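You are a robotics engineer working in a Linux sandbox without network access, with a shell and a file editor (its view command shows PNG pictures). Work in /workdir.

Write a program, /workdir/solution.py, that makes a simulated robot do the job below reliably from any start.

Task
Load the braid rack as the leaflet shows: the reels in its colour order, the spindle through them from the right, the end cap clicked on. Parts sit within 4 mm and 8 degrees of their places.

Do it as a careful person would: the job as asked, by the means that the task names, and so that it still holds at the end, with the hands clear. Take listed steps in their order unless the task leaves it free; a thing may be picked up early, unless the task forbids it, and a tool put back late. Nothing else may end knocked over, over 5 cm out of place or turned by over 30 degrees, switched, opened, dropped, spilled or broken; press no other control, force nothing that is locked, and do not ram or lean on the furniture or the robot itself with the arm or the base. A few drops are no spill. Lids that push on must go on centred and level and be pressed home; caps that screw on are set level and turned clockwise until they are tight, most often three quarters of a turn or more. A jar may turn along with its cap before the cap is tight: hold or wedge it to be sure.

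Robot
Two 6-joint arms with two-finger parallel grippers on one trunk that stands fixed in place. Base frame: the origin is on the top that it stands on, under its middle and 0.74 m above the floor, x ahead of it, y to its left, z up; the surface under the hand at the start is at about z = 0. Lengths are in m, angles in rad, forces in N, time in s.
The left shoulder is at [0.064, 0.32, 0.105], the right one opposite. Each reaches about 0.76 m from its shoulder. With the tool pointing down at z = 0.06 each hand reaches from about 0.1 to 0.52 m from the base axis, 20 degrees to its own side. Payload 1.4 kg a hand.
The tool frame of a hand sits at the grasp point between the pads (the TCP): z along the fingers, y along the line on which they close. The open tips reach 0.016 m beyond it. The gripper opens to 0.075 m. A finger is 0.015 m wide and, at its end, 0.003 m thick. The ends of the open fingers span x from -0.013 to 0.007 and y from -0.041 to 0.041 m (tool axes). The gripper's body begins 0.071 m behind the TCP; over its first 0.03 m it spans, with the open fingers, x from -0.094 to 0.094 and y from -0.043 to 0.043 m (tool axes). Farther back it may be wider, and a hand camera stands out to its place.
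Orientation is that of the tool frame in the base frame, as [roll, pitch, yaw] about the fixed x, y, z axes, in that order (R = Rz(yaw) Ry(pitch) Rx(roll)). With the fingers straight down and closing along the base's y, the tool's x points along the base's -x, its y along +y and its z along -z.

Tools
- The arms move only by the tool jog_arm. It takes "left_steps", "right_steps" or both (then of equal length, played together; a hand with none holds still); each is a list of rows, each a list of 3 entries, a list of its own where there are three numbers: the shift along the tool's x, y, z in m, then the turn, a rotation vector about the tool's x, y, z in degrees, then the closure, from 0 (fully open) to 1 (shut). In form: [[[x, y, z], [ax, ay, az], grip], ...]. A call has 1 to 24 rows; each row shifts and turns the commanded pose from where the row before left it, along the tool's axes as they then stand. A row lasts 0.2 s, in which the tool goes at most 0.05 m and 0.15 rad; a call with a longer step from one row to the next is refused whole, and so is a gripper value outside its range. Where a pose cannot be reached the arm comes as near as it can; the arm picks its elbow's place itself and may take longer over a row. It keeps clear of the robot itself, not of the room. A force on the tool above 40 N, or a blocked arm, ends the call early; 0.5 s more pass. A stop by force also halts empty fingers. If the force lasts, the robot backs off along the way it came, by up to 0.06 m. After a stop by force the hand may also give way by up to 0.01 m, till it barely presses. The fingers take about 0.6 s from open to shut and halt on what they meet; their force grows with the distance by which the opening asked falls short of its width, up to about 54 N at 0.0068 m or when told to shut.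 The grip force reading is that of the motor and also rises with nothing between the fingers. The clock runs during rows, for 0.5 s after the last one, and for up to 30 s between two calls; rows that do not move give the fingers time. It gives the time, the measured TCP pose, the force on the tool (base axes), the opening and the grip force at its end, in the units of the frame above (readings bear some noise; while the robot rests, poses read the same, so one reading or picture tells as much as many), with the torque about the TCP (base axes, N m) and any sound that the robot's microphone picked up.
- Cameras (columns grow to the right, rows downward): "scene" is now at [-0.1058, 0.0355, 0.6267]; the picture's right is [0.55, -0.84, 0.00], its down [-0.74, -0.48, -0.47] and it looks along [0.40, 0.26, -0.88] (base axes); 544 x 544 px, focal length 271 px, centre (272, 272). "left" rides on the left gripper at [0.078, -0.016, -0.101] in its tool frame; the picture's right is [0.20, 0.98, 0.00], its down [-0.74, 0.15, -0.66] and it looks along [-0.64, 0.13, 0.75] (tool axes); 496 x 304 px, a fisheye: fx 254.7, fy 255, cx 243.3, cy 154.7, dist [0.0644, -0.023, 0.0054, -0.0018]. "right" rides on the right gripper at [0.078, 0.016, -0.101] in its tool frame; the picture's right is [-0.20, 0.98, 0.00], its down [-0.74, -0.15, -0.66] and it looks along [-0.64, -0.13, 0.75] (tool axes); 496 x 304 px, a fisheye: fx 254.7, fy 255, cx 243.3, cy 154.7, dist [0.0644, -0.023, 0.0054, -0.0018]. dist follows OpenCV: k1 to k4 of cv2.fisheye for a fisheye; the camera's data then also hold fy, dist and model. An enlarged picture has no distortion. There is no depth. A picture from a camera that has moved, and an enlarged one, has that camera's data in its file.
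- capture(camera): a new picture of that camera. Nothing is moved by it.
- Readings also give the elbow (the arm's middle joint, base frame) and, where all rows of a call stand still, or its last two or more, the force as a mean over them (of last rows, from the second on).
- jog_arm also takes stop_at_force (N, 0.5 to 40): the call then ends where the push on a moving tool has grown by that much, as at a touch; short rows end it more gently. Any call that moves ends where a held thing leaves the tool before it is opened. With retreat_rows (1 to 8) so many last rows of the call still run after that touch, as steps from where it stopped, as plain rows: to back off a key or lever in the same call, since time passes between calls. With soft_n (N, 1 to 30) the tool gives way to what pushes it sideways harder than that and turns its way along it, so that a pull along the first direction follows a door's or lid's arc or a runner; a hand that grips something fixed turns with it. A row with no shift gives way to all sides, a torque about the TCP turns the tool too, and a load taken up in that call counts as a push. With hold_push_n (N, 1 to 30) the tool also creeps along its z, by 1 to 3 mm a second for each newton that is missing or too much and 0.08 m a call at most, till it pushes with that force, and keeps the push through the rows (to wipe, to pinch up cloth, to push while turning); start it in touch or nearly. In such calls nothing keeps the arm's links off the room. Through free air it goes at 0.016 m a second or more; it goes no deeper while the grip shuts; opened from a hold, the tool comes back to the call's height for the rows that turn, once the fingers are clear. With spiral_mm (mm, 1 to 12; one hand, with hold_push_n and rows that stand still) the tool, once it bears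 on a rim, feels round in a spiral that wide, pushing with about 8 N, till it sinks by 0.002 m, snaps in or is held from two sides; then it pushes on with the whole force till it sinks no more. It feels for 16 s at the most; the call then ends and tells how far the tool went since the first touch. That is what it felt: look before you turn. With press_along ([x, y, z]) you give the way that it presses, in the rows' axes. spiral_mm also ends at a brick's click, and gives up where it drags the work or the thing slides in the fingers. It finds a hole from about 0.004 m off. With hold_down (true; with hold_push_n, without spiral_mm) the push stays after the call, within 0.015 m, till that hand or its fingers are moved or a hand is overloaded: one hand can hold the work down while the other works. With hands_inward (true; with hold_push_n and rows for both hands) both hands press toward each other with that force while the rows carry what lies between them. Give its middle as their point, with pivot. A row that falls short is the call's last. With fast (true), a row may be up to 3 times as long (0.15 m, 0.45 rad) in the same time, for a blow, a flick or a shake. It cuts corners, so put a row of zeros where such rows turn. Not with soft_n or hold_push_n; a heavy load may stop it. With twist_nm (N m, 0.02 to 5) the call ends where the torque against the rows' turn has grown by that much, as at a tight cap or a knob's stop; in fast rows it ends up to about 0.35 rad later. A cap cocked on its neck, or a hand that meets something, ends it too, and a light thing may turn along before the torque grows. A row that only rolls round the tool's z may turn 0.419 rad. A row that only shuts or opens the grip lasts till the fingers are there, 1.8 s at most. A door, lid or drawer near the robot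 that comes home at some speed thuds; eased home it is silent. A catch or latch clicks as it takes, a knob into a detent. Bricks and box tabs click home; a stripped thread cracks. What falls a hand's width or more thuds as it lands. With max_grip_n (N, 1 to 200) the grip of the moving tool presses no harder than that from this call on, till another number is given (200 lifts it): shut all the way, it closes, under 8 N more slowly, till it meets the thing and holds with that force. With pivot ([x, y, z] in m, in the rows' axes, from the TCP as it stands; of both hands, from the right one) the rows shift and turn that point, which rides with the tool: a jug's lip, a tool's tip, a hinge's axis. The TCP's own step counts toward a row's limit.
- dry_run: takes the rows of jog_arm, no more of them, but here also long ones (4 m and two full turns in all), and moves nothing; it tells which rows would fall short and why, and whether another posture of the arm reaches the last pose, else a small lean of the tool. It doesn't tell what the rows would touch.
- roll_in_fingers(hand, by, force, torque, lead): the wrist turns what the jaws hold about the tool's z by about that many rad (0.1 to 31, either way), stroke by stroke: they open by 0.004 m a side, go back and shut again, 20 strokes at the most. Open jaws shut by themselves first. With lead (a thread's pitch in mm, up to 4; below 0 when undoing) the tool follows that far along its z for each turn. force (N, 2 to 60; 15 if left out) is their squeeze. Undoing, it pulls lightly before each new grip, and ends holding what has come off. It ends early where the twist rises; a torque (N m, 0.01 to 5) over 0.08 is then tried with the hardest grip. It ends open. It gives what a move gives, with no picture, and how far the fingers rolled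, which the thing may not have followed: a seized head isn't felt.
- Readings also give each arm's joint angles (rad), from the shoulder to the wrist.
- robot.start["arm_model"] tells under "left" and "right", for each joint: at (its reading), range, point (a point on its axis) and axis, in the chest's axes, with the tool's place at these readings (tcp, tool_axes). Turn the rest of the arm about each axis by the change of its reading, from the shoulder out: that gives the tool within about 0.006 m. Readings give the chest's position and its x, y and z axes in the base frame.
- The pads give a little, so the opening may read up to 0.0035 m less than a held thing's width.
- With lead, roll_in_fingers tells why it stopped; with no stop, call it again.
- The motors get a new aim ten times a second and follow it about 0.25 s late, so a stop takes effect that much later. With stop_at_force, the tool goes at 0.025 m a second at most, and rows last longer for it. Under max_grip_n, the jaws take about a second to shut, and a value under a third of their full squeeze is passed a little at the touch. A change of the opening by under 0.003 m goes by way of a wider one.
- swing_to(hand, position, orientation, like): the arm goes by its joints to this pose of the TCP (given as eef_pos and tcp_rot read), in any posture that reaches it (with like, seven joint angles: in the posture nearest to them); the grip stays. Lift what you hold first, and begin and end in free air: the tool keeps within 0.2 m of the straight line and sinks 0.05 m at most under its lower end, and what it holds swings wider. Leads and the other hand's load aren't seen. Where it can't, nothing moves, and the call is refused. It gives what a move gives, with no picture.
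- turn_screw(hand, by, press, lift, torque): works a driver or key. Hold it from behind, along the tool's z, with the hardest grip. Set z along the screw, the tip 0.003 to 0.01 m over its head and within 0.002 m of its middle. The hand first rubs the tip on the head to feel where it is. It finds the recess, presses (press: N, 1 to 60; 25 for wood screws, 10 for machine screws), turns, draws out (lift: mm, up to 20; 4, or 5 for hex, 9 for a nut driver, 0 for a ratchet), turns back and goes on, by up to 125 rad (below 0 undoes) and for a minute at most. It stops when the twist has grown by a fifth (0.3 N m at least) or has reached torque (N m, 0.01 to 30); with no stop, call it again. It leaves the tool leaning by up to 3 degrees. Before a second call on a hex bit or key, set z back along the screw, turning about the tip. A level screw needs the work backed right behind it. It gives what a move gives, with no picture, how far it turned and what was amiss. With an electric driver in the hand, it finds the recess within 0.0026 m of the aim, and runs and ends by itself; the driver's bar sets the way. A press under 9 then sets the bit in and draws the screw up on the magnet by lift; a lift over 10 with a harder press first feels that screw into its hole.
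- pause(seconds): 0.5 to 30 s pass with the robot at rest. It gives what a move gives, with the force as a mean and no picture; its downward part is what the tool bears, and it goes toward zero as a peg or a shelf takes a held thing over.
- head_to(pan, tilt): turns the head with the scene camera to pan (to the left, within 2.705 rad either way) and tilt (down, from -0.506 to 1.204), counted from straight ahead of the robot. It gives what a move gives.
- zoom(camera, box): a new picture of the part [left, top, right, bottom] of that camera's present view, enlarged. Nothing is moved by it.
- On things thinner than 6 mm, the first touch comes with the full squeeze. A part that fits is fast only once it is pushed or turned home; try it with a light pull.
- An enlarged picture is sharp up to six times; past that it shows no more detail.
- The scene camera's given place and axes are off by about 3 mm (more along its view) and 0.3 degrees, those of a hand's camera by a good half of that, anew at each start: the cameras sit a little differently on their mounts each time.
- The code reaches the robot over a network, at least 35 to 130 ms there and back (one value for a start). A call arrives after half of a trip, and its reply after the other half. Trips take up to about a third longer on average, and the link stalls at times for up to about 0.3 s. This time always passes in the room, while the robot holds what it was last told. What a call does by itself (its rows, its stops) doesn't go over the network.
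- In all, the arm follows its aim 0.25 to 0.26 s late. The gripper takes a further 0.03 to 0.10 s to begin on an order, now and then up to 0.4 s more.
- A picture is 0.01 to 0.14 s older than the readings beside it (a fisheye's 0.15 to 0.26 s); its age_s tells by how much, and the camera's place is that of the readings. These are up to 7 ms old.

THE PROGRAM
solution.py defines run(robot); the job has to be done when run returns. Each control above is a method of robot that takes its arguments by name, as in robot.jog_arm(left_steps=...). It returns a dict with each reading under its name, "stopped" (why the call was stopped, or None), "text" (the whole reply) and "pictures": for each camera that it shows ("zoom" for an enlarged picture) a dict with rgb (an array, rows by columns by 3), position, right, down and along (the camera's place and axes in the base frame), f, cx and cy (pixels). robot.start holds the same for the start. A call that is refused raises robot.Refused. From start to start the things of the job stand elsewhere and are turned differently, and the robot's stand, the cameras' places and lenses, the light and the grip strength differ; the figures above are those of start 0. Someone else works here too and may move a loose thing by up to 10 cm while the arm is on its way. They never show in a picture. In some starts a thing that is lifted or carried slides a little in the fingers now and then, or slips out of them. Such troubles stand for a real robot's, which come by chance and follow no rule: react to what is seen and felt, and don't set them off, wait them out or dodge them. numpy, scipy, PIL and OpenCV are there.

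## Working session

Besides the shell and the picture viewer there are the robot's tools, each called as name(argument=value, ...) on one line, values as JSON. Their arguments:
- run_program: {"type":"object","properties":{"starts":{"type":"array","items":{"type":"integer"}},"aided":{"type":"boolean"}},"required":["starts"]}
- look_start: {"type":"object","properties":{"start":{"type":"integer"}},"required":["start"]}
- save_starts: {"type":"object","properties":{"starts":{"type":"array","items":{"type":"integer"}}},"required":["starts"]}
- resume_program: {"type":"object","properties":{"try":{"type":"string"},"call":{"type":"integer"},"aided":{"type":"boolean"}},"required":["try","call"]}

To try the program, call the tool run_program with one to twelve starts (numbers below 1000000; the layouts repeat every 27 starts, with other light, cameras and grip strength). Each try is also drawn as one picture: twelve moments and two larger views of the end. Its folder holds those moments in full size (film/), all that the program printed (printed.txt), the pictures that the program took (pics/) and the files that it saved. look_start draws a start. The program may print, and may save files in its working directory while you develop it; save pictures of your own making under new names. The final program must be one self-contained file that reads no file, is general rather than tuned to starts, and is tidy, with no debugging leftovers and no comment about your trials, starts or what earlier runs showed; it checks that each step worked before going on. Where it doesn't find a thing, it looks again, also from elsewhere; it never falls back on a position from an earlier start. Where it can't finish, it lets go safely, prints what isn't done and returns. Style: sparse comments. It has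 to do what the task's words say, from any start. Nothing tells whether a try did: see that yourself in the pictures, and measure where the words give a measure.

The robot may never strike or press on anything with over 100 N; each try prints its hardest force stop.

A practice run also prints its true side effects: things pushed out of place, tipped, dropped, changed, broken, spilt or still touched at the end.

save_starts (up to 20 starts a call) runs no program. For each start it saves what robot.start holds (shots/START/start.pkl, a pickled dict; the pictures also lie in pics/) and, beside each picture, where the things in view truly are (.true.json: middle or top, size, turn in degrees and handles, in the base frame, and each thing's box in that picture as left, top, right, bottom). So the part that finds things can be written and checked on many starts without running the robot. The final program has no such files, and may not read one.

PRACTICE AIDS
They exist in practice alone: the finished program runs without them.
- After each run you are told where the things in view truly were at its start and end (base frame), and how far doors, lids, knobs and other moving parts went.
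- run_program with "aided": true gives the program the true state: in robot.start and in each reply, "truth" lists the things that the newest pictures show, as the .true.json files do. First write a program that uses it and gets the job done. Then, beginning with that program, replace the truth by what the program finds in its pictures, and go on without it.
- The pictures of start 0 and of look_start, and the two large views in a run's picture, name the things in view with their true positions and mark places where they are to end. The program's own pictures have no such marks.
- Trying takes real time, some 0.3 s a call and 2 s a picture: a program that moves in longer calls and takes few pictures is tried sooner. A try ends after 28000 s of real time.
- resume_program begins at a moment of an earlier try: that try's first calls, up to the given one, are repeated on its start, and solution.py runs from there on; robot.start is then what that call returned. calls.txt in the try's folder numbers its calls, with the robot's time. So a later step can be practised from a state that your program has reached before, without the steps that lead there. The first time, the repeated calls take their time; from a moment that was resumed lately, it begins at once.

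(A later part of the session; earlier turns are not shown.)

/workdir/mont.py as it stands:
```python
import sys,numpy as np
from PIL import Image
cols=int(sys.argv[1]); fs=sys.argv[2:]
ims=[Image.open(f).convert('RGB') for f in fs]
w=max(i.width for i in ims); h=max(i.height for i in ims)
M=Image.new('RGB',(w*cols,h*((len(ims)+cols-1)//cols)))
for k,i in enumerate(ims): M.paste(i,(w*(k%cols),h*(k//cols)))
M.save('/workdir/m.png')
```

View /workdir/m.png

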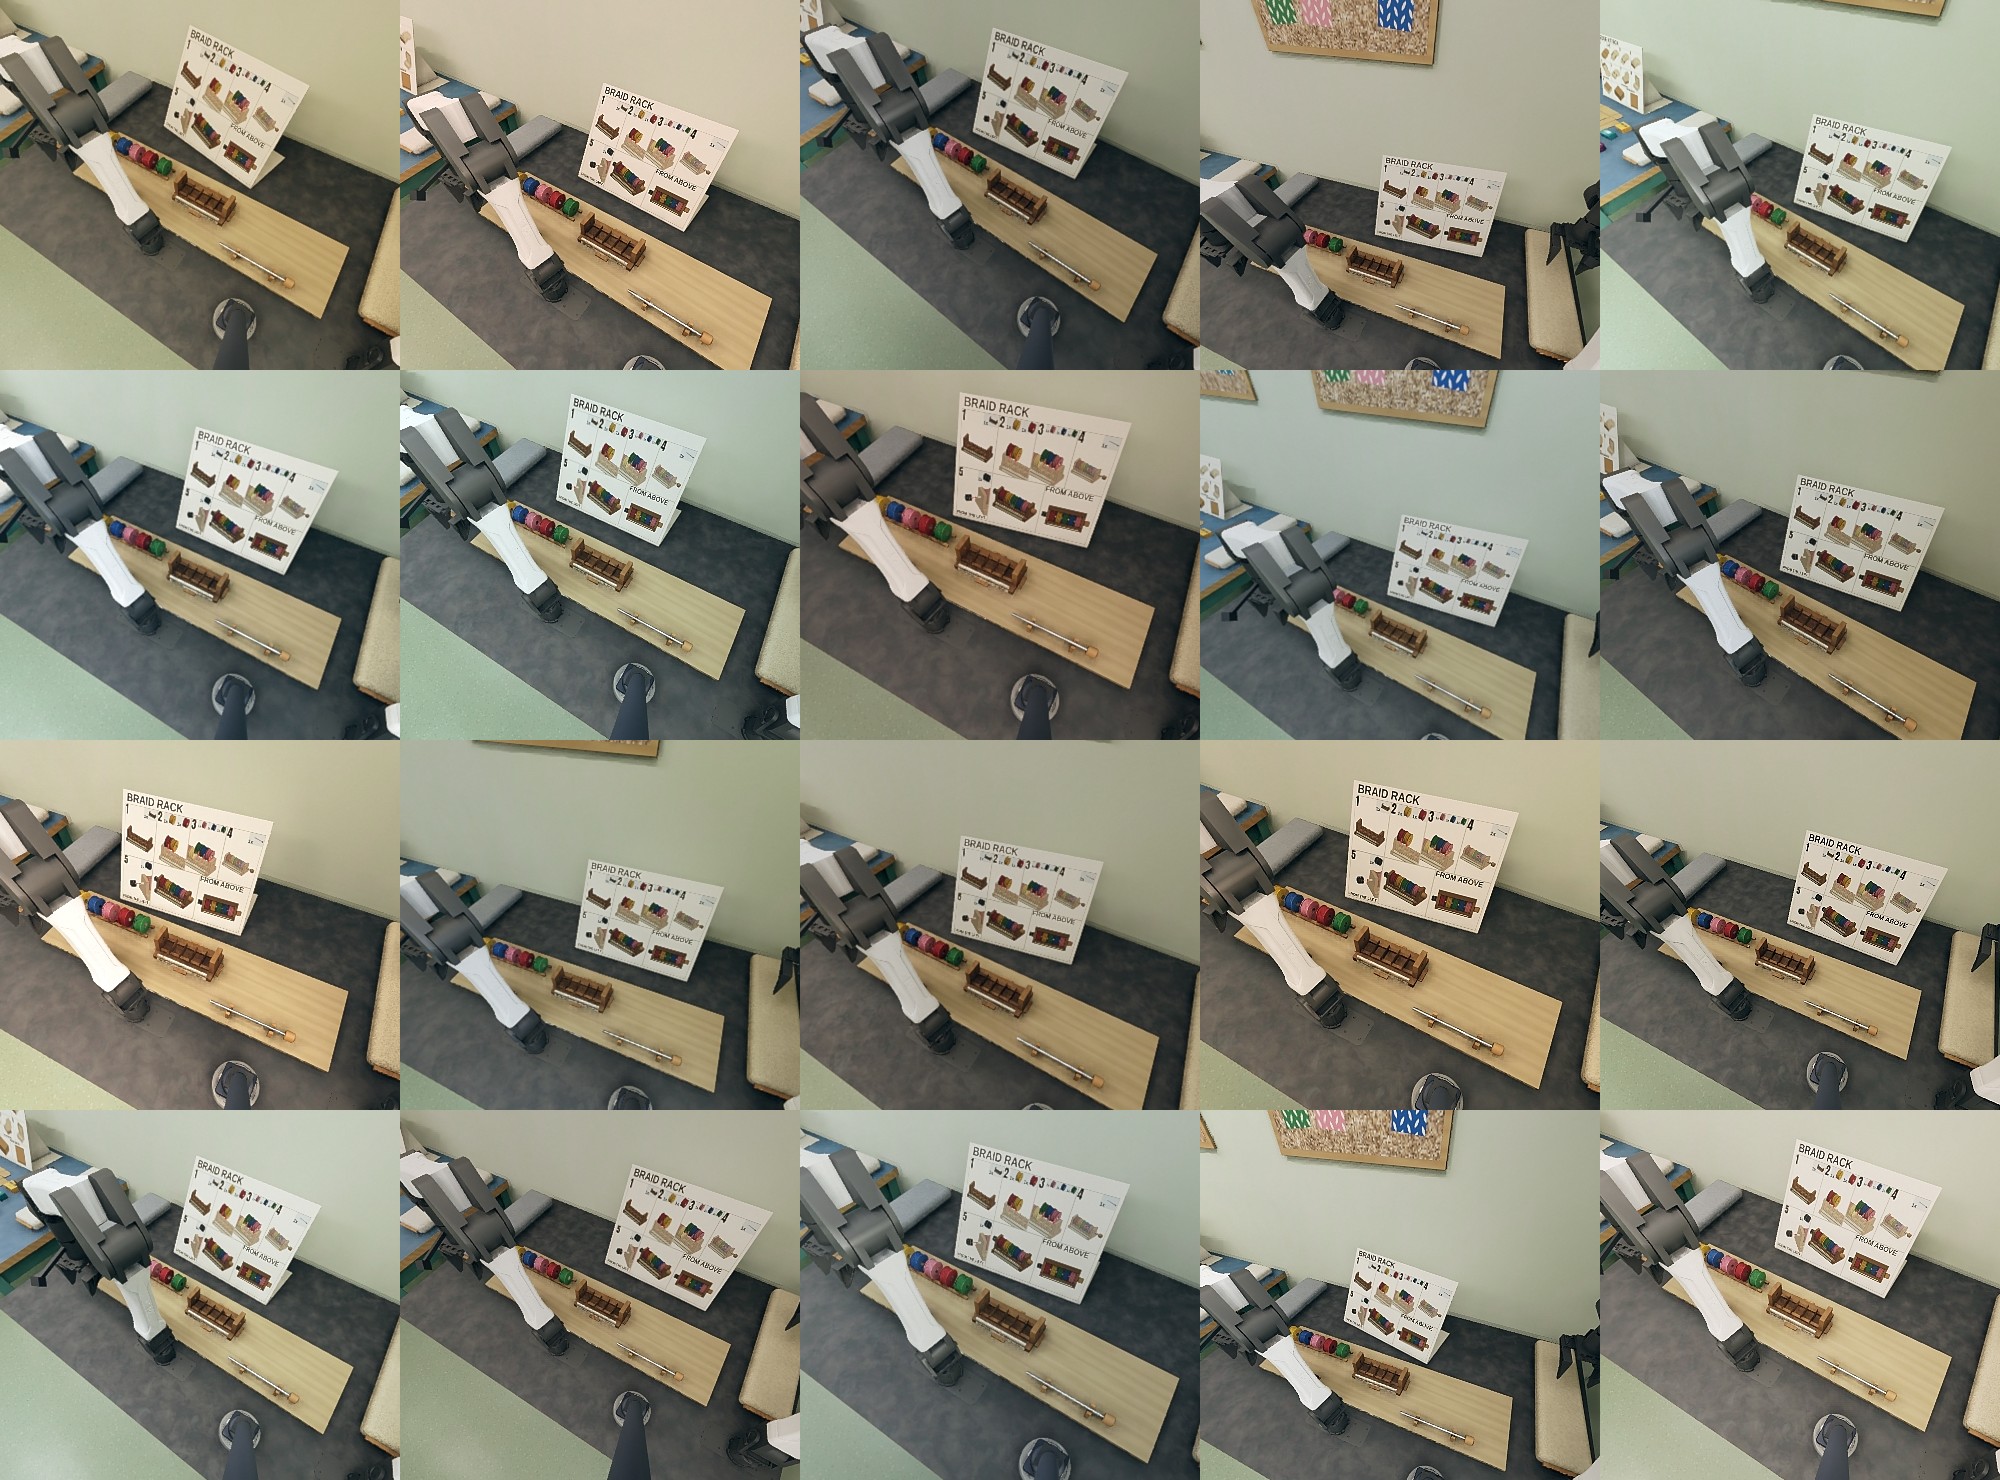

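```bash
cd /workdir && python3 dev/geo_f2.py && ls runs/004_start0/pics runs/006_start0/pics && for f in runs/004_start0/pics/*zoom.json runs/008_start2/pics/*zoom.json; do python3 -c "
import json,sys;c=json.load(open('$f'));print('$f',{k:c[k] for k in ('f','cx','cy')})"; done
```

```text
{'tz': 16.0, 't0': -5.9, 't1': 6.7, 'a': -42.5, 'c': 7.3, 'o0': 3.1, 'o1': 7.5, 'zk': -11.3, 'o2': 23.4, 'i1': 1.3, 'i0': 0.0} [-0.23  0.46 -2.63 -0.06 -0.01 -0.01] [ 0.2   0.89  0.49 -0.    0.01  0.01]
runs/004_start0/pics:
000_left.json
000_left.png
000_right.json
000_right.png
000_scene.json
000_scene.png
009_left.json
009_left.png
010_zoom.json
010_zoom.png
011_zoom.json
011_zoom.png
012_scene.json
012_scene.png
013_zoom.json
013_zoom.png

runs/006_start0/pics:
000_left.json
000_left.png
000_right.json
000_right.png
000_scene.json
000_scene.png
003_zoom.json
003_zoom.png
008_zoom.json
008_zoom.png
014_zoom.json
014_zoom.png
020_zoom.json
020_zoom.png
026_zoom.json
026_zoom.png
032_zoom.json
032_zoom.png
037_zoom.json
037_zoom.png
041_zoom.json
041_zoom.png
047_zoom.json
047_zoom.png
053_zoom.json
053_zoom.png
057_zoom.json
057_zoom.png
062_zoom.json
062_zoom.png
066_zoom.json
066_zoom.png
069_zoom.json
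069_zoom.png
074_zoom.json
074_zoom.png
079_zoom.json
079_zoom.png
084_zoom.json
084_zoom.png
087_zoom.json
087_zoom.png
092_zoom.json
092_zoom.png
098_zoom.json
098_zoom.png
104_zoom.json
104_zoom.png
110_zoom.json
110_zoom.png
115_zoom.json
115_zoom.png
runs/004_start0/pics/010_zoom.json {'f': 554.4, 'cx': 234.8, 'cy': 339.4}
runs/004_start0/pics/011_zoom.json {'f': 151.1, 'cx': 237.8, 'cy': 251.7}
runs/004_start0/pics/013_zoom.json {'f': 1227.1, 'cx': 235.7, 'cy': 548.5}
runs/008_start2/pics/305_zoom.json {'f': 819.2, 'cx': 149.5, 'cy': 69.1}
runs/008_start2/pics/307_zoom.json {'f': 817.8, 'cx': 138.7, 'cy': 72.6}
runs/008_start2/pics/309_zoom.json {'f': 819.2, 'cx': 138.6, 'cy': 75.9}
runs/008_start2/pics/312_zoom.json {'f': 360.9, 'cx': 250.6, 'cy': 232.3}
runs/008_start2/pics/314_zoom.json {'f': 360.9, 'cx': 250.6, 'cy': 232.3}
runs/008_start2/pics/316_zoom.json {'f': 360.9, 'cx': 250.6, 'cy': 232.3}
runs/008_start2/pics/318_zoom.json {'f': 360.9, 'cx': 250.6, 'cy': 232.3}
runs/008_start2/pics/320_zoom.json {'f': 360.9, 'cx': 250.6, 'cy': 232.3}
runs/008_start2/pics/323_zoom.json {'f': 360.9, 'cx': 250.6, 'cy': 232.3}
runs/008_start2/pics/325_zoom.json {'f': 360.9, 'cx': 250.6, 'cy': 232.3}
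runs/008_start2/pics/327_zoom.json {'f': 360.9, 'cx': 250.6, 'cy': 232.3}
```

View /workdir/m.png

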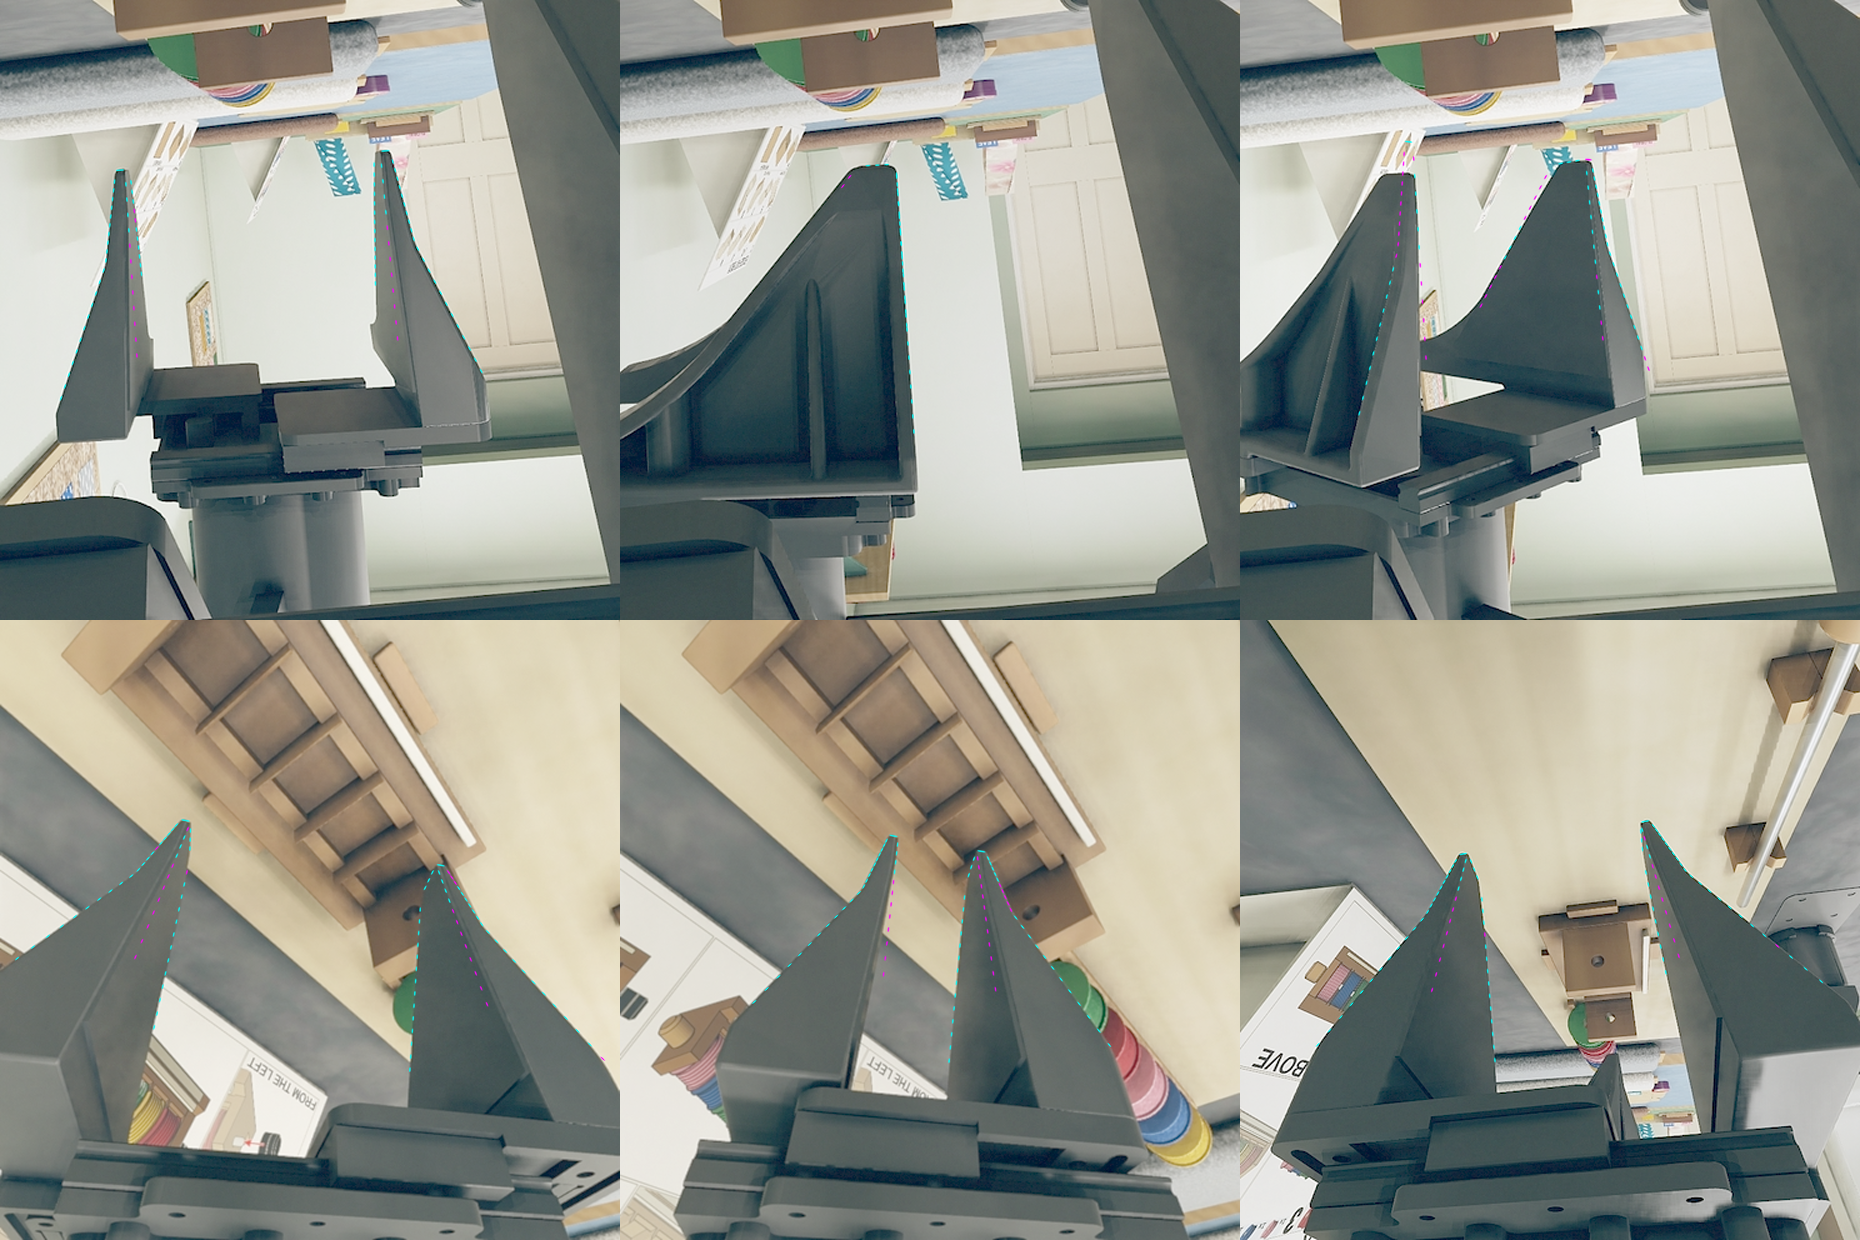

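```bash
cd /workdir && grep -h '!!' runs/*/printed.txt | cut -c1-400 | sort | uniq -c | sort -rn | head; head -30 runs/006_start0/calls.txt | cut -c1-200; python3 mont.py 3 runs/004_start0/pics/009_left.png runs/004_start0/pics/010_zoom.png runs/004_start0/pics/011_zoom.png; python3 - <<'E'
import pickle,numpy as np
np.set_printoptions(precision=2,suppress=True,linewidth=200)
r=pickle.load(open('runs/008_start2/res.pkl','rb'))
for k,E in r.items():
    print(k);print(np.sqrt((E**2).mean(0)))
E
```

```text
1 2.0 s jog_arm
2 3.0 s jog_arm
3 3.1 s zoom
4 5.7 s jog_arm
5 6.7 s jog_arm
6 7.6 s jog_arm
7 7.7 s zoom
8 8.7 s jog_arm
9 9.9 s jog_arm
10 11.0 s jog_arm
11 12.0 s jog_arm
12 12.1 s zoom
13 13.1 s jog_arm
14 14.7 s jog_arm
15 15.8 s jog_arm
16 16.8 s jog_arm
17 16.9 s zoom
18 18.1 s jog_arm
19 19.7 s jog_arm
20 20.9 s jog_arm
21 21.9 s jog_arm
22 22.0 s zoom
23 23.2 s jog_arm
24 26.4 s jog_arm
25 27.6 s jog_arm
26 28.6 s jog_arm
27 28.6 s zoom
28 29.9 s jog_arm
29 31.8 s jog_arm
30 32.8 s jog_arm
('left', 'plain')
[[1.48 1.76 1.07 1.74 1.37 0.2  0.34 0.33 0.43 0.44 0.42]
 [0.73 0.42 0.79 0.7  0.79 0.13 0.17 0.23 0.17 0.11 0.2 ]
 [0.58 0.52 0.44 0.93 0.42 0.09 0.18 0.13 0.17 0.11 0.31]
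 [0.82 0.79 0.4  1.07 0.45 0.13 0.21 0.2  0.2  0.14 0.37]]
('left', 'comp')
[[1.42 0.53 0.59 1.55 0.8  0.13 0.26 0.26 0.26 0.13 0.15]
 [1.03 0.68 0.6  1.11 0.91 0.23 0.2  0.25 0.17 0.16 0.29]
 [0.96 0.62 0.34 0.9  0.54 0.18 0.23 0.2  0.21 0.15 0.36]
 [1.07 0.65 0.57 1.33 0.7  0.18 0.32 0.24 0.22 0.12 0.22]]
('left', 'dither')
[[1.09 0.77 0.86 1.63 1.22 0.21 0.29 0.38 0.29 0.2  0.28]
 [0.66 0.68 0.37 0.83 0.85 0.15 0.12 0.13 0.19 0.17 0.14]
 [0.5  0.66 0.3  0.74 0.49 0.18 0.09 0.1  0.15 0.08 0.17]
 [0.46 0.4  0.25 0.51 0.32 0.11 0.08 0.08 0.05 0.07 0.12]]
('left', 'dither2')
[[1.03 1.53 1.55 1.45 2.   0.54 0.36 0.62 0.42 0.15 0.44]
 [0.64 0.98 0.7  0.83 0.75 0.31 0.12 0.2  0.13 0.1  0.28]
 [0.38 0.71 0.55 0.73 0.55 0.23 0.11 0.13 0.1  0.11 0.15]
 [0.43 0.18 0.42 0.69 0.57 0.13 0.17 0.12 0.11 0.12 0.15]]
('right', 'plain')
[[1.73 2.17 1.35 2.55 3.18 0.13 0.37 0.35 0.68 0.49 0.5 ]
 [0.65 0.33 0.58 0.8  0.97 0.15 0.1  0.14 0.17 0.26 0.25]
 [0.8  0.85 0.63 1.71 1.33 0.11 0.22 0.31 0.23 0.23 0.26]
 [0.82 1.24 1.68 1.18 2.68 0.07 0.12 0.26 0.28 0.25 0.25]]
('right', 'comp')
[[0.77 1.12 0.93 1.36 1.49 0.1  0.25 0.33 0.25 0.16 0.2 ]
 [0.86 1.95 1.29 0.92 2.28 0.11 0.26 0.49 0.31 0.16 0.18]
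 [0.59 1.64 1.95 0.67 3.05 0.06 0.15 0.51 0.32 0.13 0.11]
 [0.9  1.45 1.5  1.11 2.52 0.07 0.09 0.34 0.21 0.15 0.22]]
('right', 'dither')
[[0.83 1.21 1.32 1.3  2.57 0.11 0.19 0.16 0.32 0.24 0.19]
 [0.62 0.75 0.77 0.79 1.49 0.08 0.16 0.16 0.21 0.06 0.09]
 [0.57 1.08 1.11 1.15 1.77 0.08 0.08 0.3  0.13 0.1  0.13]
 [0.67 1.07 1.2  0.96 2.09 0.08 0.1  0.19 0.09 0.14 0.12]]
('right', 'dither2')
[[1.26 1.73 2.08 1.45 3.43 0.25 0.22 0.22 0.22 0.07 0.22]
 [1.2  0.79 1.17 1.45 1.78 0.13 0.15 0.28 0.16 0.09 0.09]
 [0.83 1.08 1.08 1.14 1.71 0.06 0.14 0.31 0.16 0.08 0.07]
 [0.54 1.23 1.14 0.82 1.9  0.08 0.12 0.25 0.12 0.06 0.12]]
```

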